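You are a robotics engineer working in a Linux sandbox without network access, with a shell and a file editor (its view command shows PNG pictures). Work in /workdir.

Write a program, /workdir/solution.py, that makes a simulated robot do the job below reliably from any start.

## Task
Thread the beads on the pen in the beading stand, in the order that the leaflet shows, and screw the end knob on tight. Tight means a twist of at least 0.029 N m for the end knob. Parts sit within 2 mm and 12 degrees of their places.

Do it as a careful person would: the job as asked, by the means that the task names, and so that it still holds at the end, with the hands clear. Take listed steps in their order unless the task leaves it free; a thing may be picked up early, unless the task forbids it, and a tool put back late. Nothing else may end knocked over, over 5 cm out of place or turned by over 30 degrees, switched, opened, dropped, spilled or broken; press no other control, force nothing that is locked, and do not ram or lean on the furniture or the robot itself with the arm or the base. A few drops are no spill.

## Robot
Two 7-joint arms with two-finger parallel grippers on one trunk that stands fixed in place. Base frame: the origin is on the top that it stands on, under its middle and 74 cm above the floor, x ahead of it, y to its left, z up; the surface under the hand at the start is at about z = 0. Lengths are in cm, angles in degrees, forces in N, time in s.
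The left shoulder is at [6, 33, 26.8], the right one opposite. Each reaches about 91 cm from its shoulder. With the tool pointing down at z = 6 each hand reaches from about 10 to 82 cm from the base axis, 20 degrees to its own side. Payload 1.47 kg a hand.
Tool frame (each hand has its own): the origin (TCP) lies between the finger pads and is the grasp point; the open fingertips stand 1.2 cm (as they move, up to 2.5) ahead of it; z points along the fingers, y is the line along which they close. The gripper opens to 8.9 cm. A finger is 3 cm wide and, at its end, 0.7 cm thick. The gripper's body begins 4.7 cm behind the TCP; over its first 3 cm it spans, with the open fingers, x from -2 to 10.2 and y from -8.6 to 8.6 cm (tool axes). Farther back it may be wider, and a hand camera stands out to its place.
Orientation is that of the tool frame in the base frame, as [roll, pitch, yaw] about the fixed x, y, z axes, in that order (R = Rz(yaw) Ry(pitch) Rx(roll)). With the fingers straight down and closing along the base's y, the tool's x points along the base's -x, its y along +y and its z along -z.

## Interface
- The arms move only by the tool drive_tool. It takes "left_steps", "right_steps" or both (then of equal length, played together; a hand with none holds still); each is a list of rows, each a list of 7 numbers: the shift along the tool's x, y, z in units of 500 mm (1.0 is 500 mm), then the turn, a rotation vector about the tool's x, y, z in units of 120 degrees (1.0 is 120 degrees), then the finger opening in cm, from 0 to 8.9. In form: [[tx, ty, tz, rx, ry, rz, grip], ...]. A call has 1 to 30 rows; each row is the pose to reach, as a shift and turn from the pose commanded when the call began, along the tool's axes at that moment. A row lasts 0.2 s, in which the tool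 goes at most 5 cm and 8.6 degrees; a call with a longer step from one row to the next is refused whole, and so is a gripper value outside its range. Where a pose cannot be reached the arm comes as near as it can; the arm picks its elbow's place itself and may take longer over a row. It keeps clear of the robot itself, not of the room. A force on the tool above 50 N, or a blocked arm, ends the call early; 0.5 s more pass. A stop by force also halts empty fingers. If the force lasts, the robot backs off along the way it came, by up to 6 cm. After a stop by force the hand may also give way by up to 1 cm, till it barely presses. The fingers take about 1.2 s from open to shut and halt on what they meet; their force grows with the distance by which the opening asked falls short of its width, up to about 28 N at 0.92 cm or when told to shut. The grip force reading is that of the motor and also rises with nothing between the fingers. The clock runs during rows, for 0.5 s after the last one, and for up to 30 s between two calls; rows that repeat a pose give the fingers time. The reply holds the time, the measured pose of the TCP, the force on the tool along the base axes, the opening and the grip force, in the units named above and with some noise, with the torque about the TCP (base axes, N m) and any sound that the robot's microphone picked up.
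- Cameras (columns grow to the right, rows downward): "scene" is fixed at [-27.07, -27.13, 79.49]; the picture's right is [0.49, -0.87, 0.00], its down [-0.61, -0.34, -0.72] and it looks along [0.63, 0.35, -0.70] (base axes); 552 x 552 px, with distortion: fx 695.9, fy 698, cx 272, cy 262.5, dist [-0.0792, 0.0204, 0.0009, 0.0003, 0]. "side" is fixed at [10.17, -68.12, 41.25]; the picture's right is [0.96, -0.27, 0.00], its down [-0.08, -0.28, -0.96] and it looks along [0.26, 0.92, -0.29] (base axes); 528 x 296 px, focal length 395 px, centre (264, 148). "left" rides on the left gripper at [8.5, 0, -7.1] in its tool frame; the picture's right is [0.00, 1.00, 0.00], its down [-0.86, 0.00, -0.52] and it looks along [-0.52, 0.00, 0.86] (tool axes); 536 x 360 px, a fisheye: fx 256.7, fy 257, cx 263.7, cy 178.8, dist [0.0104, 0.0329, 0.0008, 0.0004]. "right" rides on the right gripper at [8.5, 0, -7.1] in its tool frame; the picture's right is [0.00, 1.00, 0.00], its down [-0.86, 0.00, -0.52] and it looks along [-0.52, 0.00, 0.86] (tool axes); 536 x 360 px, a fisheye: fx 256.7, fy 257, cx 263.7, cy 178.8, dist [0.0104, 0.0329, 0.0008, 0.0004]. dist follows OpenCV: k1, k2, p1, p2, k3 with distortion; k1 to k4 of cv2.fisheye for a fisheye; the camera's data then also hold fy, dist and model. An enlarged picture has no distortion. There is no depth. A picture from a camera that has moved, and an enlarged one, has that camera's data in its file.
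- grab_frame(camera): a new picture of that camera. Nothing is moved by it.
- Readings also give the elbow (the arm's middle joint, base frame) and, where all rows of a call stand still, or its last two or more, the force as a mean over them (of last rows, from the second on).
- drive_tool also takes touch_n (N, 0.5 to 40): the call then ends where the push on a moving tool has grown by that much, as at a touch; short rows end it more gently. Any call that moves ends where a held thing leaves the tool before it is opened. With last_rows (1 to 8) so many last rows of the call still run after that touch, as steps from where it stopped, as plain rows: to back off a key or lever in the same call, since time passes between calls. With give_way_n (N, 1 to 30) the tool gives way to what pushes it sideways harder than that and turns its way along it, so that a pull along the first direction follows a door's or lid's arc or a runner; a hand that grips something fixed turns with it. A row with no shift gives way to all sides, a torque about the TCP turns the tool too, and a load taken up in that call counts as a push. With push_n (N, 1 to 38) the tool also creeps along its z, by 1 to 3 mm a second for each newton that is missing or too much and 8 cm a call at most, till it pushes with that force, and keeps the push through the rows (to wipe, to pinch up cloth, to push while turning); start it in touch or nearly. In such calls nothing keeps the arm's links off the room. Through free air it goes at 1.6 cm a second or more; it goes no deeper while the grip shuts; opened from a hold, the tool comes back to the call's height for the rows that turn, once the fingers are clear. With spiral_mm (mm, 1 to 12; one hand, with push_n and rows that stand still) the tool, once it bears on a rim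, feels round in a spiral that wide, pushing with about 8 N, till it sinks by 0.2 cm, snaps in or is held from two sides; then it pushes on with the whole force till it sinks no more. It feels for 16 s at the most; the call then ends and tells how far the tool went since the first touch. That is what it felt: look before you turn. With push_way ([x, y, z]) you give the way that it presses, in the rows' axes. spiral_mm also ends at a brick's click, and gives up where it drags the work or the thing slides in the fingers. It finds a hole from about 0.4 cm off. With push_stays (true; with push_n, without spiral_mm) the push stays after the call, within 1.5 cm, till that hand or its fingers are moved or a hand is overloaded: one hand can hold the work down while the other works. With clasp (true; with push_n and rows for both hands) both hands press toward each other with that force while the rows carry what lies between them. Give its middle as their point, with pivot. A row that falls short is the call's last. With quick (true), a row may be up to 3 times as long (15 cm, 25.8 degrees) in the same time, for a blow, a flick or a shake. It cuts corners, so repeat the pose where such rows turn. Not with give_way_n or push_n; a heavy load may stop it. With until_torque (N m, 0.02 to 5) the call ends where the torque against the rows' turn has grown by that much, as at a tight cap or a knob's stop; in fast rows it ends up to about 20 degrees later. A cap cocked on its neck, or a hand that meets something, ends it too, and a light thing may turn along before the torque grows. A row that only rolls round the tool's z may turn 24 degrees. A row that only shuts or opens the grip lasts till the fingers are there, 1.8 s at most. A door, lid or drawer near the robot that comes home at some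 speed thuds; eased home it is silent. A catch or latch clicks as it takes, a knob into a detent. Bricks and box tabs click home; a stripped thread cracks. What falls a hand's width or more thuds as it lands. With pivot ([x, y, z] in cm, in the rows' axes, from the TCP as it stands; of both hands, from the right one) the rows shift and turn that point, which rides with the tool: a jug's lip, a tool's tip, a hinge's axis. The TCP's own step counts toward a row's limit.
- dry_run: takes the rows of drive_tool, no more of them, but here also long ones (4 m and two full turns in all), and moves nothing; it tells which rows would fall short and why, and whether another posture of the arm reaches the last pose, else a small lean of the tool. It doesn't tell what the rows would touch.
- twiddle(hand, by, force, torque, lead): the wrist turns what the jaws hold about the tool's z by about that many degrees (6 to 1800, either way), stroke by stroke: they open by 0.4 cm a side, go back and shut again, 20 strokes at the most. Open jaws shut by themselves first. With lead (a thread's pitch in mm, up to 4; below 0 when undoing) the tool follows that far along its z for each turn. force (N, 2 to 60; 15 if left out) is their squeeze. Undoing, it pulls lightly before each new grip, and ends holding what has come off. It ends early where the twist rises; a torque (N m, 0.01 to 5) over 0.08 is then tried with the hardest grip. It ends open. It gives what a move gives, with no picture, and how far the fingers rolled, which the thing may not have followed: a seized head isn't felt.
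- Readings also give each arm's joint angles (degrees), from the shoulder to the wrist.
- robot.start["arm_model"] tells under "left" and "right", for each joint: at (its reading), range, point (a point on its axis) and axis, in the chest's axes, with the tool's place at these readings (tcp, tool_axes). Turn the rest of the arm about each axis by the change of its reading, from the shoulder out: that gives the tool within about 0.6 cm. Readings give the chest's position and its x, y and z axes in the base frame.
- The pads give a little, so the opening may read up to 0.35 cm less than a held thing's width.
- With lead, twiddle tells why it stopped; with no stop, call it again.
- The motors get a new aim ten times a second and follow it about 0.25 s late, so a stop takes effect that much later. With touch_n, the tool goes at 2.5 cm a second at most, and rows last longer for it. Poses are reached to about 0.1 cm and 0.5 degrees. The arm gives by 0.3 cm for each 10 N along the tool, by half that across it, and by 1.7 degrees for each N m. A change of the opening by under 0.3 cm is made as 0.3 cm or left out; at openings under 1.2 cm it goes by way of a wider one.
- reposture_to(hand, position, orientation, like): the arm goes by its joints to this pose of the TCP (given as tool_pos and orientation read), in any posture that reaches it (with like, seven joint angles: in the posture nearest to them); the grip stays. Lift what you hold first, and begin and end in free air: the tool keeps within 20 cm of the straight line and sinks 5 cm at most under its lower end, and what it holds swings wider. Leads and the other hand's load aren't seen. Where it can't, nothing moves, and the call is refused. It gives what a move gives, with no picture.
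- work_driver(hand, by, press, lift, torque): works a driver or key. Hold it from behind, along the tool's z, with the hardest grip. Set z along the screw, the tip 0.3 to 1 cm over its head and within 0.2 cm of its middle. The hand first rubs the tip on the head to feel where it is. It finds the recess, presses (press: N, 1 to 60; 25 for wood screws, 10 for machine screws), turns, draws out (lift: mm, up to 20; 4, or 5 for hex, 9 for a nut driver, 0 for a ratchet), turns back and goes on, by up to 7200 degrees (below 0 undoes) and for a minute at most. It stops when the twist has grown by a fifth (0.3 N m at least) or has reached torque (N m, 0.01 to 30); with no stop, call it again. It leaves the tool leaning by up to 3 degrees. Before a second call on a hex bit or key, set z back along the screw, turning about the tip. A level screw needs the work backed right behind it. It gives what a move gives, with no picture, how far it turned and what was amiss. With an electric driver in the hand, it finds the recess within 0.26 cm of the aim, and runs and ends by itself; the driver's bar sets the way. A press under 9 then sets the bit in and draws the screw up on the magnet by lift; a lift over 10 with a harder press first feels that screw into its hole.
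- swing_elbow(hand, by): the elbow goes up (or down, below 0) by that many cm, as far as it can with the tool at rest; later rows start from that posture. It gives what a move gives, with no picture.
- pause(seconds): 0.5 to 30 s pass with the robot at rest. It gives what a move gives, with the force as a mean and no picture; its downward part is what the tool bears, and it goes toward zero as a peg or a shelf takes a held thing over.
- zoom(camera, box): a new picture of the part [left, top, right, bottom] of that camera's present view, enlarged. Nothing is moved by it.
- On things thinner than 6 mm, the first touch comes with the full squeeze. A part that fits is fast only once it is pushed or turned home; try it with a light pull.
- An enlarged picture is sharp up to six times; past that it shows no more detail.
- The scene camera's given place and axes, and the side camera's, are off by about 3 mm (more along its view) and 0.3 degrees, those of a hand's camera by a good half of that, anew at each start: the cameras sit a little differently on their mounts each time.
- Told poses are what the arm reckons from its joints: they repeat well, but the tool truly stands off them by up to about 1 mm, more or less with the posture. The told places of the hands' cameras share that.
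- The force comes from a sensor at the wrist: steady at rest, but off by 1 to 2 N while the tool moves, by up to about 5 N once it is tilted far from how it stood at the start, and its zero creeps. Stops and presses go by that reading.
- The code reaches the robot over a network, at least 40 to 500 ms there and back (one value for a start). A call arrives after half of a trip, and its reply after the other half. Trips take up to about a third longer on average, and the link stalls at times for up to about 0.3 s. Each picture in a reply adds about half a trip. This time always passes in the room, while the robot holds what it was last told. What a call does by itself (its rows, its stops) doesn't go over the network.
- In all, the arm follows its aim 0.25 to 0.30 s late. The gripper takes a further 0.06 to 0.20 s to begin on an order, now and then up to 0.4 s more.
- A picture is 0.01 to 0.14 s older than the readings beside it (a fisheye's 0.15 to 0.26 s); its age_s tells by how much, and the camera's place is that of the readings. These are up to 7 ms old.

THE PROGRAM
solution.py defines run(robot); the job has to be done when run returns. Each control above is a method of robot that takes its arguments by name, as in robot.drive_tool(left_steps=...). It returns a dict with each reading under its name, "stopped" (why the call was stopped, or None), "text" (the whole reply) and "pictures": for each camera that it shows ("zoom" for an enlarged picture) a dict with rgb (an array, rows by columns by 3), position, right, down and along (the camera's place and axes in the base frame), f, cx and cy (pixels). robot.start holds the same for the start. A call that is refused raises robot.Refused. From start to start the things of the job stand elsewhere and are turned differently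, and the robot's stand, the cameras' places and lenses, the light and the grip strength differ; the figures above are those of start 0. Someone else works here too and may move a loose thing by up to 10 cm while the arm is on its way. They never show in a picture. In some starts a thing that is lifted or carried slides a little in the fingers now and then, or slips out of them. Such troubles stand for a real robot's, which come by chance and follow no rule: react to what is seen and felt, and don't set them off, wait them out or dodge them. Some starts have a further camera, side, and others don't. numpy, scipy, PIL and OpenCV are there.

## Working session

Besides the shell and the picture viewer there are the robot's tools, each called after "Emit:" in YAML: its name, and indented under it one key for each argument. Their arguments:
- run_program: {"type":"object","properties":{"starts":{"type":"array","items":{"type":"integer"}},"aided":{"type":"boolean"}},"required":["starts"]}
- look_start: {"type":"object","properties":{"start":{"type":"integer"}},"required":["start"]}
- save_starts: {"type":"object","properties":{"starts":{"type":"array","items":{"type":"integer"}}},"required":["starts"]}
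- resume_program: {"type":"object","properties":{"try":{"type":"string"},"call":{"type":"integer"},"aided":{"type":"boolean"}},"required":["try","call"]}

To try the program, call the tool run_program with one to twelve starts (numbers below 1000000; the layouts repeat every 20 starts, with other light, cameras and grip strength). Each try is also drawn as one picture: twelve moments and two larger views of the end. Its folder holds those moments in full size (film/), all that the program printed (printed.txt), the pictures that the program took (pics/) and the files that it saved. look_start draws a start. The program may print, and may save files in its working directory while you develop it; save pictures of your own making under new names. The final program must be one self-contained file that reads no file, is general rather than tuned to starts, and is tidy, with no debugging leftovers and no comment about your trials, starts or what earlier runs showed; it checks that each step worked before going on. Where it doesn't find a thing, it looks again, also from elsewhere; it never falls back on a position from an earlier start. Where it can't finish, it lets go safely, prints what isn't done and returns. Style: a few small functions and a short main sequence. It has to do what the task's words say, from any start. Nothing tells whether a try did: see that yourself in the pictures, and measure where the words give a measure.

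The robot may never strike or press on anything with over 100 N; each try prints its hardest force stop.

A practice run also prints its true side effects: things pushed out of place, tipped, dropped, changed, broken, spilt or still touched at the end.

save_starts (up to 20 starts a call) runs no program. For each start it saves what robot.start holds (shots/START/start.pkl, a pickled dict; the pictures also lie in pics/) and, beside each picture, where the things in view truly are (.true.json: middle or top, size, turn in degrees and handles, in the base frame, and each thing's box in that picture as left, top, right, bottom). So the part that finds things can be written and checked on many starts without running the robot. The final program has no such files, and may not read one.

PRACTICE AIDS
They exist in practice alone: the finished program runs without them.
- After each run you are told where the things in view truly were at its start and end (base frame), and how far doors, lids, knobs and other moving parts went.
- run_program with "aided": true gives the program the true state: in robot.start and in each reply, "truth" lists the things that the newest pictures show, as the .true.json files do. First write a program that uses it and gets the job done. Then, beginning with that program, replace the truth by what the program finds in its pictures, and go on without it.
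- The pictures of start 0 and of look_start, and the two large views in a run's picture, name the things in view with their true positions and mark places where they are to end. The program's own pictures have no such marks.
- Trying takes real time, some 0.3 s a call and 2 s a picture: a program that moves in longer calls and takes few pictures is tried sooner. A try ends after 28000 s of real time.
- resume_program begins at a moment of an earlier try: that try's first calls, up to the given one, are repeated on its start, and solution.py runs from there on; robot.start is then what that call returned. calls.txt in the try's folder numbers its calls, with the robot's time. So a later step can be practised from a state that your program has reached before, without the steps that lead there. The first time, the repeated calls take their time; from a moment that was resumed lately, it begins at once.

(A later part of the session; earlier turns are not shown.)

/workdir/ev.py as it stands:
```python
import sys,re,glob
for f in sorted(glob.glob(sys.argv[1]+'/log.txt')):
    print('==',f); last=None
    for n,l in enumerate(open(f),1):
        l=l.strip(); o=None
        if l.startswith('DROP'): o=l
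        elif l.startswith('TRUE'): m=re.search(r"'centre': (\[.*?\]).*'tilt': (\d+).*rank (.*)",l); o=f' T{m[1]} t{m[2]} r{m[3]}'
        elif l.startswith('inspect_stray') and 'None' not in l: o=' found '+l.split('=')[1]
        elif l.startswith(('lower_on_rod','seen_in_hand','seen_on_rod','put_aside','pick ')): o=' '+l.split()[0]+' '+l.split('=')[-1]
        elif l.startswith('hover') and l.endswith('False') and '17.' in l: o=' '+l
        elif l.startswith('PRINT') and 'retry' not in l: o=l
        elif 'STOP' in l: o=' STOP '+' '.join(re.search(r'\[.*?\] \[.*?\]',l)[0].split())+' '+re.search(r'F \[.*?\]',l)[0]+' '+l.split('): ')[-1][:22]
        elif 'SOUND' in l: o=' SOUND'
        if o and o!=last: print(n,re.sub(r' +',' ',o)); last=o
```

```bash
cd /workdir && cat sol.py
```

```text
"""Threads the beads on the pen in the leaflet's order and screws the end knob on tight.

Lengths are in cm and angles in degrees, in the base frame. A pose is (x, y, z, yaw, pitch): the tool points
down at pitch 0, its yaw is the way in which the hand camera stands out, and a pitch leans it to that side.
"""
from collections import namedtuple
from itertools import islice, product

import cv2
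import numpy as np
from numpy.linalg import norm
from scipy.optimize import linear_sum_assignment
from scipy.spatial.transform import Rotation

X, Y, Z = np.eye(3)

Shape = namedtuple("Shape", "width height profile turn", defaults=[Rotation.identity()])
Part = namedtuple("Part", "name shape hue saturation")
Outline = namedtuple("Outline", "name z length width radius yaws")
Sighting = namedtuple("Sighting", "score yaw place")
Hold = namedtuple("Hold", "centre pitch")  # the part's middle in the tool's frame; the pitch that sets it upright


def mirrored(*half):
    return tuple((radius, sign * z) for radius, z in half for sign in (1, -1))


# The kit. A profile lists (radius, height over the middle) of a body that is round about z.
DISC = Shape(1.46, 0.75, mirrored((0.74, 0.14), (0.73, 0.265), (0.675, 0.34)))
SPACER = Shape(1.16, 0.5, mirrored((0.585, 0.115), (0.575, 0.19), (0.545, 0.235)))
BALL = Shape(2.0, 1.78, mirrored((0.985, 0.12), (0.968, 0.38), (0.864, 0.62), (0.697, 0.8), (0.493, 0.88)))
CAP = Shape(1.28, 1.4, ((0.606, -0.7), (0.61, 0.18), (0.59, 0.4), (0.477, 0.58), (0.14, 0.7)))
BARREL = Shape(1.1, 1.3, mirrored((0.545, 0.45), (0.47, 0.63)))
BEADS = [Part("green disc", DISC, 133, 0.5), Part("blue disc", DISC, -137, 0.5),
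         Part("purple disc", DISC, -98, 0.43), Part("red disc", DISC, -2, 0.55),
         Part("pink ball", BALL, -22, 0.4)] + 4 * [Part("gold spacer", SPACER, 38, 0.5)]
KNOB, SPARE = Part("end knob", CAP, 0, 0), Part("white or black barrel", BARREL, 0, 0)
BOARD = Outline("bead board", 0.4, 13, 5, 0, range(0, 180, 3))
STAND = Outline("beading stand", 0.8, 0, 0, 4.6, range(1))
LEAFLET = Outline("leaflet", 0, 21, 0, 0, range(-126, -53, 3))
PEGS = [(along, across) for along in np.linspace(-10.5, 10.5, 6) for across in (-2.3, 2.3)]
BOARD_TOP, PEG_TOP, STAND_TOP, COLLAR_TOP, ROD_TIP = 1.0, 2.2, 1.4, 9.35, 17.0

# The robot. Fixtures are (x, y, radius); the hand is taken as balls of HAND_RADIUS about points in the tool's frame.
FINGERTIPS, TRAVEL, DEEPEST = 2.5, 24, 13.2
FIXTURES = [(2, 0, 6.2), (6, 33, 7.2), (6, -33, 7.2)]
HAND = np.array([(0, y, -8) for y in (-5, -2.5, 0, 2.5, 5)] + [(3.5, 0, -8), (7, 0, -8), (0, 0, -18), (0, 0, -28)])
HAND_RADIUS = 3.8
VIEWS = [(12, 8, 41, 0), (8, -2, 40, -30), (7, 14, 42, 25), (18, 6, 45, 0)]
WORK_AREA = (23, -3)
NUDGES = [(0, 0), (-0.15, 0), (0.15, 0), (0, 0.15), (0, -0.15), (-0.3, 0), (0.3, 0)]
TIGHT = 0.036


class Unfinished(Exception):
    """A step of the job could not be done."""


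def heading(yaw):
    return np.array([np.cos(np.radians(yaw)), np.sin(np.radians(yaw)), 0])


def bearing(way):
    return np.degrees(np.arctan2(way[1], way[0]))


def wrap(angle):
    return (angle + 180) % 360 - 180


def level(place, z):
    return np.array([place[0], place[1], z])


def pointing(yaw, pitch):
    return Rotation.from_euler("xyz", [180, pitch, yaw], degrees=True)


# ---------------------------------------------------------------- pictures

def project(picture, points):
    """Pixels of points in a fisheye picture or an enlarged one."""
    axes = np.array([picture["right"], picture["down"], picture["along"]])
    seen = (points - picture["position"]) @ axes.T
    if picture.get("model") == "fisheye":
        off_axis = np.hypot(seen[..., 0], seen[..., 1]) + 1e-9
        angle = np.arctan2(off_axis, seen[..., 2])
        scale = angle * np.polyval([*picture["dist"][::-1], 1], angle ** 2) / off_axis
    else:
        scale = 1 / np.maximum(seen[..., 2], 1e-3)
    focal = picture["f"], picture.get("fy", picture["f"])
    return (seen[..., :2] * scale[..., None] * focal + (picture["cx"], picture["cy"])).astype(np.float32)


def flatten(picture, centre, half, scale, across=X, up=Y):
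    """A square of a plane as seen from straight on, at scale pixels per cm, and the pixels' places."""
    steps = np.arange(-half * scale, half * scale + 1) / scale
    points = centre + steps[:, None, None] * across + steps[:, None] * up
    image = cv2.remap(picture["rgb"], project(picture, points), None, cv2.INTER_LINEAR)
    return image.astype(np.float32), points


def colour(rgb):
    """Hue and saturation as the angle and length of a complex number."""
    return rgb @ np.exp(2j * np.pi * np.arange(3) / 3) / (rgb.max(-1) + 1e-3)


def median_rgb(picture, centre, half):
    return np.median(flatten(picture, centre, half, 12)[0], (0, 1))


def colour_error(picture, centre, part, on_board):
    """How far the colour at centre, taken against the grey of a place on the board, is from the part's."""
    tint = colour(median_rgb(picture, centre, 0.5) / (median_rgb(picture, level(on_board, BOARD.z), 2) + 1))
    return abs(tint - part.saturation * np.exp(1j * np.radians(part.hue)))


def hue_error(picture, centre, bead):
    return abs(wrap(np.angle(colour(median_rgb(picture, centre, 0.45)), deg=True) - bead.hue))


def silhouette(picture, centre, shape):
    """Evenly spread points on the shape's outline as the camera sees it, and their normals there."""
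    circle = np.array([heading(angle) for angle in range(0, 360, 3)])
    surface = shape.turn.apply(np.vstack([radius * circle + z * Z for radius, z in shape.profile]))
    pixels = project(picture, centre + surface)
    hull = cv2.convexHull(pixels, returnPoints=False)[:, 0]
    hull = np.r_[hull, hull[0]]
    length = np.r_[0, np.cumsum(norm(np.diff(pixels[hull], axis=0), axis=1))]
    even = np.linspace(0, length[-1], 90, endpoint=False)
    points = np.array([np.interp(even, length, axis) for axis in surface[hull].T]).T
    pixels = project(picture, centre + points)
    tangents = np.roll(pixels, 1, 0) - np.roll(pixels, -1, 0)
    return points, tangents[:, ::-1] * (1, -1) / (norm(tangents, axis=1, keepdims=True) + 1e-6)


def gradients(picture, blur):
    """The picture's relative change of colour to the right and downward, kept in it for the next use."""
    if blur not in picture:
        image = cv2.GaussianBlur(np.float32(picture["rgb"]), (0, 0), blur)
        picture[blur] = [np.gradient(image, axis=axis) / image.mean() for axis in (1, 0)]
    return picture[blur]


def edge_scores(picture, centres, shape, blur):
    """For each centre, how well edges in the picture follow the shape's outline (1 at best)."""
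    points, normals = silhouette(picture, centres.mean(0), shape)
    pixels = project(picture, centres[:, None] + points)
    gx, gy = (cv2.remap(gradient, pixels, None, cv2.INTER_LINEAR) for gradient in gradients(picture, blur))
    nx, ny = normals.T[:, :, None].astype(np.float32)
    across, along = norm(gx * nx + gy * ny, axis=2), norm(gx * ny - gy * nx, axis=2)
    return ((across - along) / (across + along + 0.025)).mean(1)


def fit_shape(pictures, shape, guess, reach):
    """The score and the place of the shape's best fit within reach (x, y, z) of a guess."""
    centre = guess
    for step, blur in ((0.065, 2.5), (0.02, 1.5), (0.008, 1.2)):
        axes = [np.arange(-int(r / step), int(r / step) + 1) * step for r in reach]
        centres = centre + np.stack(np.meshgrid(*axes), -1).reshape(-1, 3)
        scores = np.mean([edge_scores(picture, centres, shape, blur) for picture in pictures], 0)
        centre, reach = centres[scores.argmax()], np.minimum(reach, 3 * step)
    return scores.max(), centre


def beyond(outline, yaw, x, y):
    """How far outside an outline, turned to that yaw, points lie that are given from its middle."""
    cos, sin, _ = heading(yaw)
    box = np.maximum(abs(x * cos + y * sin) - outline.length, abs(y * cos - x * sin) - outline.width)
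    return np.hypot(x, y) - outline.radius if outline.radius else box


def match_outline(picture, outline, centre=WORK_AREA, half=45, scale=3):
    """Where the outline best parts a grey thing from the green table around it."""
    image, points = flatten(picture, level(centre, outline.z), half, scale)
    seen = image.any(2) & (points[..., 0] > 3)
    green = cv2.GaussianBlur(np.log(image + 8) @ np.float32([-0.5, 1, -0.5]), (0, 0), 0.7)
    green -= np.percentile(green[seen], 70)
    table = np.float32(np.interp(green, [-0.36, -0.24, -0.08, -0.03], [0, -0.5, -0.5, 0.5]) * seen)
    size = int((outline.length + outline.radius + 2) * scale)
    steps = np.arange(-size, size + 1) / scale
    sightings = []
    for yaw in outline.yaws:
        outside = beyond(outline, yaw, steps[:, None], steps)
        kernel = np.clip(outside * scale, -1, 1) * (abs(outside) * scale < 4)
        kernel /= np.where(kernel > 0, kernel[kernel > 0].sum(), -kernel[kernel < 0].sum())
        scores = cv2.filter2D(table, -1, np.float32(kernel), borderType=cv2.BORDER_CONSTANT)
        best = np.unravel_index(scores.argmax(), scores.shape)
        sightings.append(Sighting(scores[best], yaw, points[best]))
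    return max(sightings, key=lambda sighting: sighting.score)


def leaflet_axes(yaw):
    """The ways across and up the leaflet's face, which leans back by 30 degrees."""
    return np.array([heading(yaw), 0.5 * heading(yaw + 90) + 0.866 * Z])


def match_leaflet(picture, board):
    """Where, behind the board, the leaflet's foot and sides best part bright paper from green table."""
    bright_and_grey = np.log(np.float32(picture["rgb"]) + 8) @ np.float32([[1.7, 17], [0, -34], [1.7, 17]])
    cues = cv2.GaussianBlur(bright_and_grey, (0, 0), 1)
    places = level(board.place, 0) + np.mgrid[5:38, -20:45, 0:1].reshape(3, -1).T
    rims = [[(u, margin) for u in range(-20, 21, 2)]
            + [(side * (LEAFLET.length - margin), v) for side in (-1, 1) for v in range(2, 12)]
            for margin in (0.9, -0.9)]
    sightings = []
    for yaw in LEAFLET.yaws:
        inside, outside = (cv2.remap(cues, project(picture, places[:, None] + rim @ leaflet_axes(yaw)), None,
                                     cv2.INTER_LINEAR, borderValue=(np.nan, np.nan)) for rim in rims)
        scores = np.nan_to_num(np.clip((inside - outside).min(2), 0, 1)).mean(1)
        sightings.append(Sighting(scores.max(), yaw, places[scores.argmax()]))
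    return max(sightings, key=lambda sighting: sighting.score)


def icon_colours(picture, leaflet, scale=6):
    """Colours of the part icons in the leaflet's steps 2 to 10, which stand in rows of five."""
    across, up = leaflet_axes(leaflet.yaw)
    image, _ = flatten(picture, leaflet.place + 22 * up, 30, scale, across, up)
    image = cv2.GaussianBlur(image, (0, 0), 0.25 * scale)
    paper = cv2.morphologyEx(image, cv2.MORPH_CLOSE, np.ones((4 * scale + 1,) * 2))
    colours = colour(image / (paper + 1))
    strength = np.float32(abs(colours) * (image / (paper + 1)).max(2))
    steps = np.arange(1, len(BEADS) + 1)
    grid = np.int32(scale * (30 + np.c_[7.97 * (steps % 5) - 12.8, 4.5 - 8.85 * (steps // 5)]))
    shifts = np.mgrid[-4 * scale:4 * scale, -2 * scale:2 * scale].reshape(2, -1).T
    nearby = cv2.dilate(strength, np.ones((scale + 1,) * 2))
    grid += max(shifts, key=lambda shift: np.log(nearby[tuple((grid + shift).T)] + 0.02).sum())
    cells = [np.s_[u - scale:u + scale, v - scale:v + scale] for u, v in grid]
    return np.array([colours[cell].flat[strength[cell].argmax()] for cell in cells])


# ---------------------------------------------------------------- the arm

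class Arm:
    def __init__(self, robot, hand):
        self.robot, self.hand, self.reading = robot, hand, robot.start
        self.side = 1 if hand == "left" else -1
        self.shoulder = np.array([6, 33 * self.side, 0])
        self.yaw, self.pitch, self.grip = 180, 0, 8.9
        self.camera_error, self.last_grasp = np.zeros(3), None
        self.mount = self.frame(), self.place, self.turn

    def read(self, name):
        return np.array(self.reading[f"{self.hand}_{name}"])

    @property
    def place(self):
        return self.read("tool_pos")

    @property
    def turn(self):
        return Rotation.from_euler("xyz", self.read("orientation"), degrees=True)

    @property
    def pose(self):
        x, y, z = self.turn.apply(np.eye(3))
        return np.r_[self.place, self.yaw + wrap(bearing(y) + 90 - self.yaw), bearing([-z[2], -x[2]])]

    def rows(self, poses):
        back = self.turn.inv()
        return [[*back.apply(pose[:3] - self.place) / 50,
                 *(back * pointing(*pose[3:])).as_rotvec(degrees=True) / 120, self.grip] for pose in poses]

    def steps(self, rows):
        return {f"{self.hand}_steps": np.array(rows, float).tolist()}

    def drive(self, rows, **guard):
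        self.reading = self.robot.drive_tool(**self.steps(rows), **guard)

    @staticmethod
    def line(start, goal, shift, turn):
        count = int(max(norm((goal - start)[:3]) / shift, norm((goal - start)[3:]) / turn)) + 1
        return list(np.linspace(start, goal, count + 1)[1:])

    def reaches(self, *goals):
        """Whether the tool can go through these poses."""
        poses = [self.pose]
        for goal in goals:
            poses += self.line(poses[-1], np.array(goal), 30, 60)
        return "every row is in reach" in self.robot.dry_run(**self.steps(self.rows(poses[1:])))["text"]

    def lowest(self, place):
        """How low the tool gets over a place before the elbow is fully folded."""
        out = norm((place - self.shoulder)[:2]) - 7.6
        return 2.1 + np.sqrt(max(16 ** 2 - out ** 2, 0))

    def move(self, place, yaw=None, pitch=None, step=4, **guard):
        """Goes straight to a pose and tells whether the tool got there."""
        goal = np.r_[place, self.yaw if yaw is None else yaw, self.pitch if pitch is None else pitch]
        for _ in range(4):
            poses = self.line(self.pose, goal, step, 6)
            self.drive(self.rows((poses + [goal])[:29]), **guard)
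            self.yaw, self.pitch = poses[:29][-1][3:]
            if len(poses) <= 29 or self.reading["stopped"]:
                break
        return norm(self.place - place) < 0.3 and norm((self.pose - goal)[3:]) < 3

    def rise(self, z=TRAVEL):
        for _ in range(3):
            if self.place[2] > z - 0.3 or self.move(level(self.place, z)):
                return
        raise Unfinished("the hand could not be raised")

    def roll(self, angle):
        """Turns the tool clockwise on the spot, and returns the torque about the vertical once it rests."""
        turns = np.linspace(0, angle, int(abs(angle) / 16) + 2)[1:]
        self.drive([[0, 0, 0, 0, 0, turn / 120, self.grip] for turn in [*turns, angle]])
        self.yaw -= angle
        return self.read("wrist_torque")[2]

    def reposture(self, place, yaw, pitch, like):
        """Goes to a pose in the posture nearest to those joint angles, and tells whether it could."""
        try:
            self.reading = self.robot.reposture_to(hand=self.hand, position=np.float64(place).tolist(),
< truncated lines 316-522 >
...re, middle, 32, 8)
    contrast = norm(np.log(image + 8) - np.log(cv2.medianBlur(np.uint8(image), 31) + 8.0), axis=2)
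    blobs = cv2.GaussianBlur(contrast, (0, 0), 3) - cv2.GaussianBlur(contrast, (0, 0), 8)
    spots = points[(blobs == cv2.dilate(blobs, np.ones((9, 9)))) & (blobs > 0.05) & (points[..., 0] > 4)]
    pegs = [(*(peg + (peg - picture["position"]) / 25)[:2], 0.8) for peg in peg_places(scene[BOARD])]
    fits = [likeness(picture, part, spot, 0.3, scene[BOARD].place)
            for spot in spots[(post_gap(spots, FIXTURES + pegs) > 0) & (leaflet_gap(spots, scene) > 0.5)]]
    return [centre for _, centre in sorted(fits, key=lambda fit: -fit[0])[:4]]


def ground(place, scene):
    """The height of what is under a place: the board, the stand's foot or the table."""
    return max(top * (beyond(outline, scene[outline].yaw, *(place - scene[outline].place)[:2]) < 0.25)
               for outline, top in ((BOARD, BOARD_TOP), (STAND, STAND_TOP)))


def fit_lie(pictures, shape, guess, floor, reach):
    """The score, the middle, and the tilt and bearing of the axis of the shape's best fit as it rests on a floor."""
    fits = []
    for tilt, towards in [(0, 0), *product((70, 90) if shape is BALL else (90,), range(0, 360, 10))]:
        middle = level(guess, floor + (shape.width if tilt else shape.height) / 2)
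        turned = shape._replace(turn=Rotation.from_euler("yz", [tilt, towards], degrees=True))
        score, centre = fit_shape(pictures, turned, middle, (reach, reach, 0.2))
        fits.append((score - tilt / 3000, level(centre, middle[2]), tilt, towards))
    return max(fits, key=lambda fit: fit[0])


def inspect_stray(arm, part, guess, scene):
    """The exact middle of a fallen part and the tilt and bearing of its axis, or None if it is not there."""
    if not hover(arm, level(guess, 5), scene):
        return None
    pictures = look_twice(arm, guess, level(guess, ROD_TIP + 3.5), 6)
    arm.rise()
    _, rough = fit_shape(pictures, part.shape, level(guess, 1), (1, 1, 1))
    score, centre, tilt, towards = fit_lie(pictures, part.shape, rough, ground(rough, scene), 0.4)
    higher, _ = fit_shape(pictures, part.shape, level(guess, PEG_TOP + 0.6), (1.3, 1.3, 0.3))
    if score > max(0.25, higher) and (part is KNOB or min(hue_error(view, centre, part) for view in pictures) < 20):
        return centre, tilt, towards
    return None


# ---------------------------------------------------------------- picking up

def grasp(arm, place):
    """Goes down to a place and shuts the fingers; tells whether it got there."""
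    arrived = arm.move(place + 3 * Z, touch_n=8) and arm.move(place, step=0.5, touch_n=3)
    if arrived:
        arm.set_grip(0)
        arm.last_grasp = arm.pose
    return arrived


def lift(arm, centre, pitch):
    """Lifts the grasped part, whose middle is at centre, and returns how it lies in the hand."""
    hold = Hold(arm.turn.inv().apply(centre - arm.place), pitch)
    arm.move(arm.place + 2 * Z, step=0.5)
    arm.rise()
    return hold


def let_go(arm):
    """Sets a part that is still held back where it was taken, and lifts the open hand clear."""
    if arm.grip == 0 and arm.read("opening") > 0.4:
        arm.move(level(arm.place, TRAVEL))
        arm.move(level(arm.last_grasp, TRAVEL), *arm.last_grasp[3:])
        arm.move(arm.last_grasp[:3], touch_n=3)
    arm.set_grip(min(arm.read("opening") + 1, 8.9))
    arm.move(level(arm.place, max(arm.place[2], TRAVEL)))


def take_from_peg(arm, part, guess, scene):
    """Picks the part off its peg and returns the hold, or None."""
    height = PEG_TOP + FINGERTIPS - (0.2 if part is KNOB else 0.7)
    arm.set_grip(part.shape.width + 1.4)
    if hover(arm, level(guess, height), scene) and (centre := inspect(arm, part, guess)) is not None:
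        arm.move(level(centre, DEEPEST))
        if grasp(arm, level(centre, height)) and arm.holds(part.shape):
            return lift(arm, centre, 0)
        arm.set_grip(part.shape.width + 1.4)
    arm.rise()
    return None


def finger_room(pose, part, scene):
    """The least room, up to 0.5 cm, between the open fingertips at this pose and the things on the table."""
    side = part.shape.width / 2 + 0.8
    tips = pose[:3] + pointing(*pose[3:]).apply(list(product(np.linspace(-1.5, 1.5, 7), (-side, side), [FINGERTIPS])))
    posts = [(*scene[STAND].place[:2], 1.8)] + [(*peg[:2], 0.8) for peg in peg_places(scene[BOARD])]
    gaps = [beyond(outline, scene[outline].yaw, *(tips - scene[outline].place).T[:2])
            for outline in (BOARD, STAND) if tips[:, 2].min() < 0.7]
    return min(np.min([*gaps, post_gap(tips, posts), leaflet_gap(tips, scene) + 0.5]) - 0.4, 0.5)


def stray_grasps(arm, part, centre, tilt, towards, scene):
    """Poses for a grasp of a fallen part, the best first, each with the pitch that would set the part upright.

    That pitch is None for a grasp that only serves to move the part out of a tight spot.
    """
    outward, turns, grasps = bearing(centre - arm.shoulder), range(-150, 151, 15), []
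    ways = [(turn, 0, 0, 0) for turn in turns if not tilt]
    for sign in (1, -1):
        if tilt and next(poses_at(arm, level(scene[STAND].place, ROD_TIP), scene, sign * tilt), None) is not None:
            ways.append((wrap(towards + 90 + 90 * sign - outward), 0.7 * sign, 0, sign * tilt))
    ways += product(turns, (0, 0.8, -0.8, 1.2, -1.2), (0, 12, 24), [None])
    for turn, x, pitch, upright in ways:
        depth = centre[2] - ground(centre, scene) - 0.04 - (1.5 - x) * np.radians(pitch)
        pose = np.r_[centre - pointing(outward + turn, pitch).apply([x, 0, FINGERTIPS - depth]), outward + turn, pitch]
        if depth > 0.1 and clearance(pose, scene) > 0:
            cost = (upright is None) + abs(x) / 3 + pitch / 30 + abs(turn) / 500 - 2 * finger_room(pose, part, scene)
            grasps.append((cost, pose, upright))
    return [(pose, upright) for _, pose, upright in sorted(grasps, key=lambda entry: entry[0])]


def put_aside(arm, scene, height):
    """Lets the held part go, turned another way, at the roomiest place beside the board, and returns that."""
    _, yaw, middle = scene[BOARD]
    places = np.array([level(middle, height) + u * heading(yaw) + v * heading(yaw + 90)
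                       for u, v in product(range(-9, 10, 3), (-9, 9))])
    posts = FIXTURES + [(*scene[STAND].place[:2], 2), (*arm.shoulder[:2], 12)]
    place = places[np.minimum(post_gap(places, posts), leaflet_gap(places, scene)).argmax()]
    arm.rise()
    if hover(arm, place, scene, arm.last_grasp[4], arm.last_grasp[3]):
        arm.last_grasp = np.r_[place, arm.yaw, arm.pitch]
    let_go(arm)
    return arm.last_grasp[:3] + pointing(*arm.last_grasp[3:]).apply(2 * Z)


def take_stray(arm, part, guess, scene, moves=3):
    """Picks up a part that has fallen on the table, the board or the stand's foot; returns the hold, or None."""
    arm.set_grip(part.shape.width + 0.9)
    if not (found := inspect_stray(arm, part, guess, scene)):
        return None
    within_reach = (way for way in stray_grasps(arm, part, *found, scene)[:40] if reachable(arm, way[0], scene))
    for pose, upright in islice(within_reach, 8):
        if arm.move(level(pose, TRAVEL), *pose[3:]) and grasp(arm, pose[:3]):
            if upright is not None and arm.holds(part.shape):
                return lift(arm, found[0], upright)
            if moves and arm.read("opening") > 0.4:
                place = put_aside(arm, scene, pose[2] - ground(found[0], scene) + 0.1)
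                return take_stray(arm, part, place, scene, moves - 1)
            arm.set_grip(part.shape.width + 0.9)
        arm.rise()
    return None


def pick(arm, part, scene):
    """Finds the part, on the board's pegs or else around them, picks it up and returns how it lies in the hand."""
    searches = (likely_places, take_from_peg), (stray_places, take_stray)
    for attempt, (places, take) in product(range(len(VIEWS)), searches):
        survey(arm, scene, attempt)
        for guess in places(arm, part, scene):
            if hold := take(arm, part, guess, scene):
                return hold
    raise Unfinished(f"the {part.name} could not be picked up")


# ---------------------------------------------------------------- the job

def seen_in_hand(arm, part, hold):
    """The middle of the held part in the tool's frame; it may have slid since it was grasped."""
    shape = part.shape._replace(turn=arm.turn * pointing(0, hold.pitch).inv())
    expected = arm.place + arm.turn.apply(hold.centre)
    picture = arm.zoom(expected, 40)
    _, centre = fit_shape([picture], shape, expected, (0.7, 0.7, 0))
    slide = (centre - expected) @ heading(arm.yaw)
    if abs(slide) < 0.25:
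        centre -= 0.75 * slide * heading(arm.yaw)
    else:
        _, centre = fit_shape([picture], shape, expected, (0.7, 0.7, 0.7))
    return arm.turn.inv().apply(centre - arm.place)


def pen_follows(arm, tip):
    """Lifts the hand a little and sets it down again; tells whether the threaded beads came along."""
    beads, start = tip - 2.5 * Z, arm.place
    before = arm.zoom(beads, 45)
    arm.move(start + 0.8 * Z, step=0.3)
    after, lift = arm.zoom(beads, 45), arm.place - start
    arm.move(start, step=0.3, touch_n=2)
    first, stayed, followed = (colour(flatten(picture, centre, 1, 12, heading(arm.yaw + 90), Z)[0][8:17] + 20)
                               for picture, centre in ((before, beads), (after, beads), (after, beads + lift)))
    return norm(followed - first) < 0.65 * norm(stayed - first)


def lower_on_rod(arm, part, centre, tip, top):
    """Lowers the part, whose middle is given in the tool's frame, on the rod's tip; tells whether it went on."""
    contact = tip + part.shape.height / 2 * Z - arm.turn.apply(centre)
    floor = contact[2] if arm.pitch else max(top + FINGERTIPS + 0.1, DEEPEST, arm.lowest(tip))
    arm.move(contact + 0.7 * Z, touch_n=4)
    arm.move(level(contact, min(floor, contact[2] - 0.8)), step=0.3, touch_n=2)
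    return arm.holds(part.shape) and (pen_follows(arm, tip) if part is KNOB else arm.place[2] < contact[2] - 0.5)


def set_on_rod(arm, part, hold, top, scene):
    """Sets the held part on the rod, over the stack that ends at top, and returns the rod's tip.

    Returns None if the part has fallen, or if it would not go on and was put aside.
    """
    for nudge in NUDGES:
        tip, yaw = find_tip(arm, top, scene), arm.yaw
        if not arm.holds(part.shape):
            break
        centre = seen_in_hand(arm, part, hold)
        if hold.pitch and not hover(arm, tip, scene, hold.pitch):
            break
        went_on = lower_on_rod(arm, part, centre, tip + pointing(arm.yaw, 0).apply([*nudge, 0]), top)
        if went_on:
            arm.set_grip(part.shape.width + 1.2)
        arm.rise()
        arm.move(level(tip, TRAVEL), yaw, 0)
        if went_on:
            return tip
    if arm.read("opening") > 0.4:
        put_aside(arm, scene, FINGERTIPS + 1)
    return None


def seen_on_rod(arm, bead, middle):
    """Whether the bead lies on the rod with its middle there, as seen from above or from either side."""
    for side in (0, 3, -3):
        arm.move(level(middle, ROD_TIP + 4) + side * heading(arm.yaw + 90))
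        picture = arm.zoom(middle, 45)
        score, centre = fit_shape([picture], bead.shape, middle, (0.4, 0.4, 0.15))
        if score - hue_error(picture, centre, bead) / 300 > 0.38:
            return True
    return False


def thread(arm, bead, top, scene):
    """Threads a bead on the stack whose top is at that height."""
    for _ in range(3):
        tip = set_on_rod(arm, bead, pick(arm, bead, scene), top, scene)
        if tip is not None and seen_on_rod(arm, bead, level(tip, top + bead.shape.height / 2)):
            return
    raise Unfinished(f"the {bead.name} is not on the rod")


def free_yaws(arm, place, scene):
    """The highest and the lowest yaw to which the hand can turn at this place."""
    ends = []
    for step in (15, -15):
        yaw = arm.yaw
        while (abs(yaw - arm.yaw) < 90 and clearance(np.r_[place, yaw + step, 0], scene) > 0
               and arm.reaches([*place, yaw + step + np.sign(step) * 8, 0])):
            yaw += step
        ends.append(yaw)
    return ends


def screw_down(arm, tip, scene):
    """Turns the knob on the rod, stroke by stroke, till the twist is high in two steps running.

    Returns False if the knob is not there.
    """
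    place = level(tip, ROD_TIP + 2.2)
    if not arm.move(place, touch_n=4):
        raise Unfinished("the hand does not get around the end knob")
    high, low = free_yaws(arm, place, scene)
    arm.move(place, high)
    twists = [0]
    for _ in range(int(3200 / max(high - low, 15))):
        idle = np.mean([arm.roll(arm.yaw - high), arm.roll(0)])
        arm.set_grip(0)
        gripped = arm.holds(KNOB.shape)
        while gripped and arm.yaw > low + 1 and min(twists[-2:]) < TIGHT:
            twists.append(arm.roll(min(arm.yaw - low, 30 if twists[-1] < TIGHT / 2 else 15)) - idle)
        arm.set_grip(2.4)
        if not gripped or min(twists[-2:]) >= TIGHT:
            return gripped
    raise Unfinished("the end knob does not get tight")


def fasten(arm, top, scene):
    """Screws the end knob on tight over the stack whose top is at that height."""
    for _ in range(3):
        tip = set_on_rod(arm, KNOB, pick(arm, KNOB, scene), top, scene)
        if tip is not None and screw_down(arm, tip, scene):
            return
    raise Unfinished("the end knob is not on the rod")


def assemble(arm, undone, scene):
    """Puts the parts on the pen one after the other, and strikes each off the list once it is there."""
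    top = COLLAR_TOP + sum(part.shape.height for part in BEADS + [KNOB]) - sum(part.shape.height for part in undone)
    arm.set_grip(3.2)
    calibrate(arm, top, scene)
    while undone[0] is not KNOB:
        thread(arm, undone[0], top, scene)
        top += undone.pop(0).shape.height
    fasten(arm, top, scene)


def change_arms(arms, scene):
    let_go(arms[0])
    arms[0].park()
    arms.reverse()
    survey(arms[0], scene)


def run(robot):
    arms, scene, undone = [Arm(robot, "left"), Arm(robot, "right")], {}, BEADS + [KNOB]
    try:
        arms[1].park()
        arms[0].rise(42)
        undone = read_leaflet(arms[0], scene) + [KNOB]
        if needs_right_arm(*arms, scene):
            change_arms(arms, scene)
        try:
            assemble(arms[0], undone, scene)
        except Unfinished as reason:
            print(f"The other hand takes over: {reason}.")
            change_arms(arms, scene)
            assemble(arms[0], undone, scene)
        print("The beads are threaded and the end knob is tight.")
    except (Unfinished, robot.Refused) as reason:
        print(f"Stopped: {reason}. Not done: {', '.join(part.name for part in undone)}.")
    let_go(arms[0])
    arms[0].move(level(arms[0].place, 32))
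```

```bash
cd /workdir && ls runs | tail -20 && python3 ev.py 'runs/033_start305' | sed -n '/DROP/,$p' | cut -c1-260 | head -80
```

```text
030_start216
030_start218
031_start205
031_start209
031_start210
031_start211
031_start213
031_start214
032_start305
032_start309
032_start310
032_start311
032_start312
032_start313
033_start305
033_start311
033_start314
033_start315
033_start316
033_start318
680 DROP end knob [23.98 19.6 23.99] -21
751  T[20.8, 14.8, 1.6] t90 r[]
861  T[20.8, 14.8, 1.6] t90 r[0, 1]
875  found ([21.06 14.88 1.64] 90 330)
886  STOP [18.47, 13.94, 23.95] [179.7, 0.0, 59.8] F [0.3, 0.1, -0.6] the held thing left th
893  put_aside [15.86 12.79 0.64]
1022  T[9.6, 2.4, 0.6] t90 r[]
1189 PRINT The other hand takes over: the end knob could not be picked up.
1284  T[9.6, 2.4, 0.6] t90 r[]
1312  found ([22.57 -5.69 1.64] 90 240)
1318  STOP [22.21, -6.3, 3.65] [179.9, 0.0, -120.2] F [-1.4, 0.0, 0.5] the force on the tool 
1327  STOP [15.57, 12.39, 3.68] [179.4, 0.9, -20.1] F [-0.8, 0.5, 0.6] the force on the tool 
1331  put_aside [15.53 12.46 0.64]
1449  T[9.6, 2.4, 0.6] t90 r[]
1581  T[9.6, 2.4, 0.6] t90 r[3]
1623  found ([ 6.25 13.64 0.64] 90 250)
1629  STOP [5.59, 13.63, 3.79] [-179.7, 11.9, 0.9] F [-0.9, -0.2, 0.6] the force on the tool 
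1635  STOP [6.01, 13.65, 3.94] [179.7, 23.9, 0.7] F [-0.2, -0.2, 1.3] the force on the tool 
1641  STOP [5.92, 13.65, 3.76] [-179.9, 11.7, 0.9] F [-0.9, 0.1, 1.2] the force on the tool 
1647  STOP [6.43, 13.58, 3.94] [180.0, 23.9, -14.0] F [-0.9, -0.5, 0.7] the force on the tool 
1653  STOP [5.57, 13.41, 3.76] [-179.8, 11.8, 15.8] F [-1.1, -0.1, 1.4] the force on the tool 
1659  STOP [5.39, 14.46, 3.52] [-179.9, -0.2, -44.6] F [-0.8, -0.2, 0.9] the force on the tool 
1671  STOP [6.48, 13.61, 3.95] [-179.9, 23.9, 0.8] F [-1.2, 0.1, 1.5] the force on the tool 
1687  found ([9.89 3.04 0.7 ] 0 0)
1691  STOP [11.05, 2.74, 3.15] [179.8, 12.1, -7.8] F [-0.7, -0.3, -0.4] the force on the tool 
1697  STOP [10.35, 2.99, 3.05] [-179.9, 11.9, 7.1] F [-1.0, -0.2, -0.3] the force on the tool 
1700  STOP [10.29, 2.99, 9.9] [179.7, 12.0, 7.1] F [-0.9, 0.2, -0.5] the held thing left th
1708  put_aside [20.66 8.31 0.95]
1798  T[9.3, 2.5, 0.7] t127 r[]
1855 PRINT Stopped: the end knob could not be picked up. Not done: end knob.
```

```bash
cd /workdir && sed -n 312,526p sol.py
```

```text
        """Goes to a pose in the posture nearest to those joint angles, and tells whether it could."""
        try:
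            self.reading = self.robot.reposture_to(hand=self.hand, position=np.float64(place).tolist(),
                                                   orientation=[180, pitch, float(yaw)], like=like)
        except self.robot.Refused:
            return False
        self.yaw, self.pitch = yaw, pitch
        return True

    def park(self):
        self.rise(42)
        if not self.reposture([25, 58 * self.side, 44], 0, 0, [30, -50, -40, 104, -32, 114, -13]):
            raise Unfinished(f"the {self.hand} arm could not be parked")

    def overlook(self, place, yaw, pitch=0):
        """Goes to a pose high up, in a posture that leaves the wrist room to turn."""
        self.rise()
        self.move(place, pitch=0)
        swing = float(-self.side * bearing(place - self.shoulder))
        return self.reposture(place, yaw, pitch, [swing, -30, 0, 110, 0, 90, float(swing + self.side * yaw)])

        self.grip = opening
        self.drive([[0, 0, 0, 0, 0, 0, opening]])

    def holds(self, shape):
        return abs(self.read("opening") - shape.width) < 0.13

    def corrected(self, picture):
        return {**picture, "position": picture["position"] - self.turn.apply(self.camera_error)}

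    def frame(self):
        return self.corrected(self.robot.grab_frame(camera=self.hand)["pictures"][self.hand])

    def zoom(self, point, half):
        """An enlarged picture that reaches half pixels of the hand's camera to each side of a point."""
        picture, place, turn = self.mount
        pixel = project(picture, place + (turn * self.turn.inv()).apply(point - self.place))
        u, v = np.clip(pixel, half, np.array(picture["rgb"].shape[1::-1]) - half - 1).astype(int).tolist()
        reply = self.robot.zoom(camera=self.hand, box=[u - half, v - half, u + half, v + half])
        return self.corrected(reply["pictures"]["zoom"])


# ---------------------------------------------------------------- finding things

def survey(arm, scene, attempt=0):
    """Finds the board, the stand and the leaflet anew; each attempt begins at another viewpoint."""
    found = {}
    for *offset, yaw in np.roll(VIEWS, -attempt, 0):
        arm.overlook(level(scene[BOARD].place if BOARD in scene else WORK_AREA, 0) + offset, yaw)
        picture = arm.frame()
        for outline in {BOARD, STAND} - set(found):
            if (sighting := match_outline(picture, outline)).score > 0.6:
                found[outline] = sighting
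        if BOARD in found and (sighting := match_leaflet(picture, found[BOARD])).score > 0.4:
            found[LEAFLET] = sighting
        scene.update(found)
        if len(found) == 3:
            return
    for outline in {BOARD, STAND, LEAFLET} - set(scene):
        raise Unfinished(f"the {outline.name} was not found")


def read_leaflet(arm, scene):
    """The beads in the order of the leaflet's steps."""
    for attempt in range(len(VIEWS)):
        survey(arm, scene, attempt)
        facing = scene[LEAFLET].yaw - 90
        middle = scene[LEAFLET].place + 22 * leaflet_axes(scene[LEAFLET].yaw)[1]
        views = {yaw: level(middle + 24 * heading(yaw), 41) for yaw in range(facing - 45, facing + 46, 15)}
        yaw = sorted(views, key=lambda yaw: abs(norm((views[yaw] - arm.shoulder)[:2]) - 35)
                     + abs(yaw - facing) / 3)[attempt]
        if arm.overlook(views[yaw], yaw, 30):
            icons = icon_colours(arm.zoom(middle, 165), scene[LEAFLET])
            errors = abs(wrap(np.angle(icons, deg=True)[:, None] - [bead.hue for bead in BEADS]))
            steps, beads = linear_sum_assignment(errors ** 2)
            if errors[steps, beads].max() < 25 and abs(icons).min() > 0.12:
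                return [BEADS[bead] for bead in beads]
    raise Unfinished("the leaflet could not be read")


def peg_places(board):
    return [board.place + u * heading(board.yaw) + v * heading(board.yaw + 90) for u, v in PEGS]


def on_peg(peg, part):
    return level(peg, PEG_TOP + part.shape.height / 2)


def needs_right_arm(left, right, scene):
    """Whether the pen stands too near to the left arm while the right one gets down to every peg."""
    return left.lowest(scene[STAND].place) > DEEPEST and max(map(right.lowest, peg_places(scene[BOARD]))) < 3.8


def leaflet_gap(points, scene):
    """How far in front of the leaflet's face the points lie, on the level."""
    return (scene[LEAFLET].place - points) @ heading(scene[LEAFLET].yaw + 90) + 0.577 * points[:, 2]


def post_gap(points, posts):
    """How far the points lie from the nearest of some upright posts, each given as (x, y, radius)."""
    return np.min([norm(points[:, :2] - (x, y), axis=1) - radius for x, y, radius in posts], 0)


def hand_points(pose):
    return pose[:3] + pointing(*pose[3:]).apply(HAND)


def clearance(pose, scene):
    """The least room, up to 4 cm, between the hand at this pose and the things that stand around."""
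    points = hand_points(pose)
    posts = FIXTURES + ([(*scene[STAND].place[:2], 1.4)] if pose[2] < DEEPEST else [])
    return min(np.min([post_gap(points, posts), leaflet_gap(points, scene) - 2.2]) - HAND_RADIUS, 4)


def reachable(arm, pose, scene):
    """Whether the hand can go over a pose, straight down to it and up again; a tilted one must pass the leaflet."""
    low = max(pose[2], arm.lowest(pose[:3]))
    if abs(pose[4]) > 30 and any(leaflet_gap(hand_points(step), scene).min() < HAND_RADIUS + 1.5
                                 for step in arm.line(np.r_[pose[:3], arm.pose[3:]], pose, 30, 15)):
        return False
    return arm.reaches(*[[*level(pose, z), *pose[3:]] for z in (TRAVEL, low, low + 2, low + 5, TRAVEL)])


def poses_at(arm, place, scene, pitch=0, shun=None):
    """Yields the poses at a place that are within reach, those first that leave the hand the most room."""
    outward, most = bearing(place - arm.shoulder), 180 if abs(pitch) > 30 else 105
    poses = [np.r_[place, outward + turn, pitch] for turn in range(-most, most + 1, 15)
             if shun is None or abs(outward + turn - shun) > 70]
    poses.sort(key=lambda pose: abs(pose[3] - outward) / 100 - clearance(pose, scene))
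    return (pose for pose in poses if reachable(arm, pose, scene))


def hover(arm, place, scene, pitch=0, shun=None):
    """Goes over a place at the best yaw that is far from the shunned one, and tells whether it could."""
    return any(arm.move(level(pose, TRAVEL), *pose[3:]) for pose in poses_at(arm, place, scene, pitch, shun))


def look_twice(arm, point, place, spread):
    """Two enlarged pictures of a point, taken with the TCP to either side of a place, where it ends."""
    pictures = []
    for side in (-spread, spread):
        arm.move(place + side * heading(arm.yaw + 90))
        pictures.append(arm.zoom(point, 45))
    arm.move(place)
    return pictures


def find_tip(arm, top, scene, shun=None):
    """Goes over the pen and finds the tip of its rod, which stands out of a stack that ends at top."""
    length = min(ROD_TIP - top - 0.25, 1.2)
    rod = Shape(0.24, length, ((0.117, -length), (0.117, -0.1), (0.04, 0)))
    for attempt, spread in enumerate((4, 2.5, 6, 4)):
        guess = level(scene[STAND].place, ROD_TIP)
        if hover(arm, level(guess, DEEPEST), scene, shun=shun):
            pictures = look_twice(arm, guess - Z, level(guess, TRAVEL) - attempt * heading(arm.yaw), spread)
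            _, tip = fit_shape(pictures, rod, guess, (1, 1, 0.7))
            if all(fit_shape([picture], rod, tip, (0.06, 0.06, 0))[0] > 0.38 for picture in pictures):
                return level(tip, ROD_TIP)
        survey(arm, scene, attempt)
    raise Unfinished("the pen's rod was not found")


def calibrate(arm, top, scene):
    """Learns how far the hand's camera sits beside its told place, by sighting the rod's tip at two yaws."""
    for _ in range(3):
        first, first_turn = find_tip(arm, top, scene), arm.turn.as_matrix()
        second, second_turn = find_tip(arm, top, scene, arm.yaw), arm.turn.as_matrix()
        error = np.linalg.solve((first_turn - second_turn)[:2, :2], (first - second)[:2])
        if norm(error) < 0.8:
            arm.camera_error[:2] += error
            return
    raise Unfinished("the pen does not stand still")


def likeness(picture, part, guess, reach, on_board):
    """How much the thing near a guess looks like the upright part, by shape and colour, and its place."""
    score, centre = fit_shape([picture], part.shape, guess, (reach, reach, 0))
    return score - 2 * max(colour_error(picture, centre, part, on_board), 0.13), centre


def likely_places(arm, part, scene):
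    """The places on the board that look most like the part."""
    _, yaw, place = scene[BOARD]
    picture = arm.zoom(place, 90)
    scene[BOARD] = match_outline(picture, BOARD._replace(yaws=np.arange(yaw - 3, yaw + 3.1, 0.5)), place, 17, 8)
    fits = [likeness(picture, part, on_peg(peg, part), 0.25, peg) for peg in peg_places(scene[BOARD])]
    return [centre for _, centre in sorted(fits, key=lambda fit: -fit[0])[:3]]


def inspect(arm, part, guess):
    """The exact place of the part, or None if something else lies there.

    As the part's height is known, this also tells how far the hand's camera sits under its told place.
    """
    pictures = look_twice(arm, guess, level(guess, DEEPEST), 4)
    likeliest = max({*BEADS, KNOB, SPARE}, key=lambda other: sum(
        likeness(picture, other, on_peg(guess, other), 0.6, guess)[0] for picture in pictures))
    score, centre = fit_shape(pictures, part.shape, guess, (0.7, 0.7, 0.7))
    if likeliest != part or score < 0.25:
        return None
    arm.camera_error[2] += guess[2] - centre[2]
    return level(centre, guess[2])


def stray_places(arm, part, scene):
    """The small spots around the board and the stand, other than the pegs, that look most like the part."""
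    middle = level(scene[BOARD].place + scene[STAND].place, 2) / 2
    picture = arm.zoom(middle, 130)
    image, points = flatten(picture, middle, 32, 8)
    contrast = norm(np.log(image + 8) - np.log(cv2.medianBlur(np.uint8(image), 31) + 8.0), axis=2)
    blobs = cv2.GaussianBlur(contrast, (0, 0), 3) - cv2.GaussianBlur(contrast, (0, 0), 8)
    spots = points[(blobs == cv2.dilate(blobs, np.ones((9, 9)))) & (blobs > 0.05) & (points[..., 0] > 4)]
    pegs = [(*(peg + (peg - picture["position"]) / 25)[:2], 0.8) for peg in peg_places(scene[BOARD])]
    fits = [likeness(picture, part, spot, 0.3, scene[BOARD].place)
```

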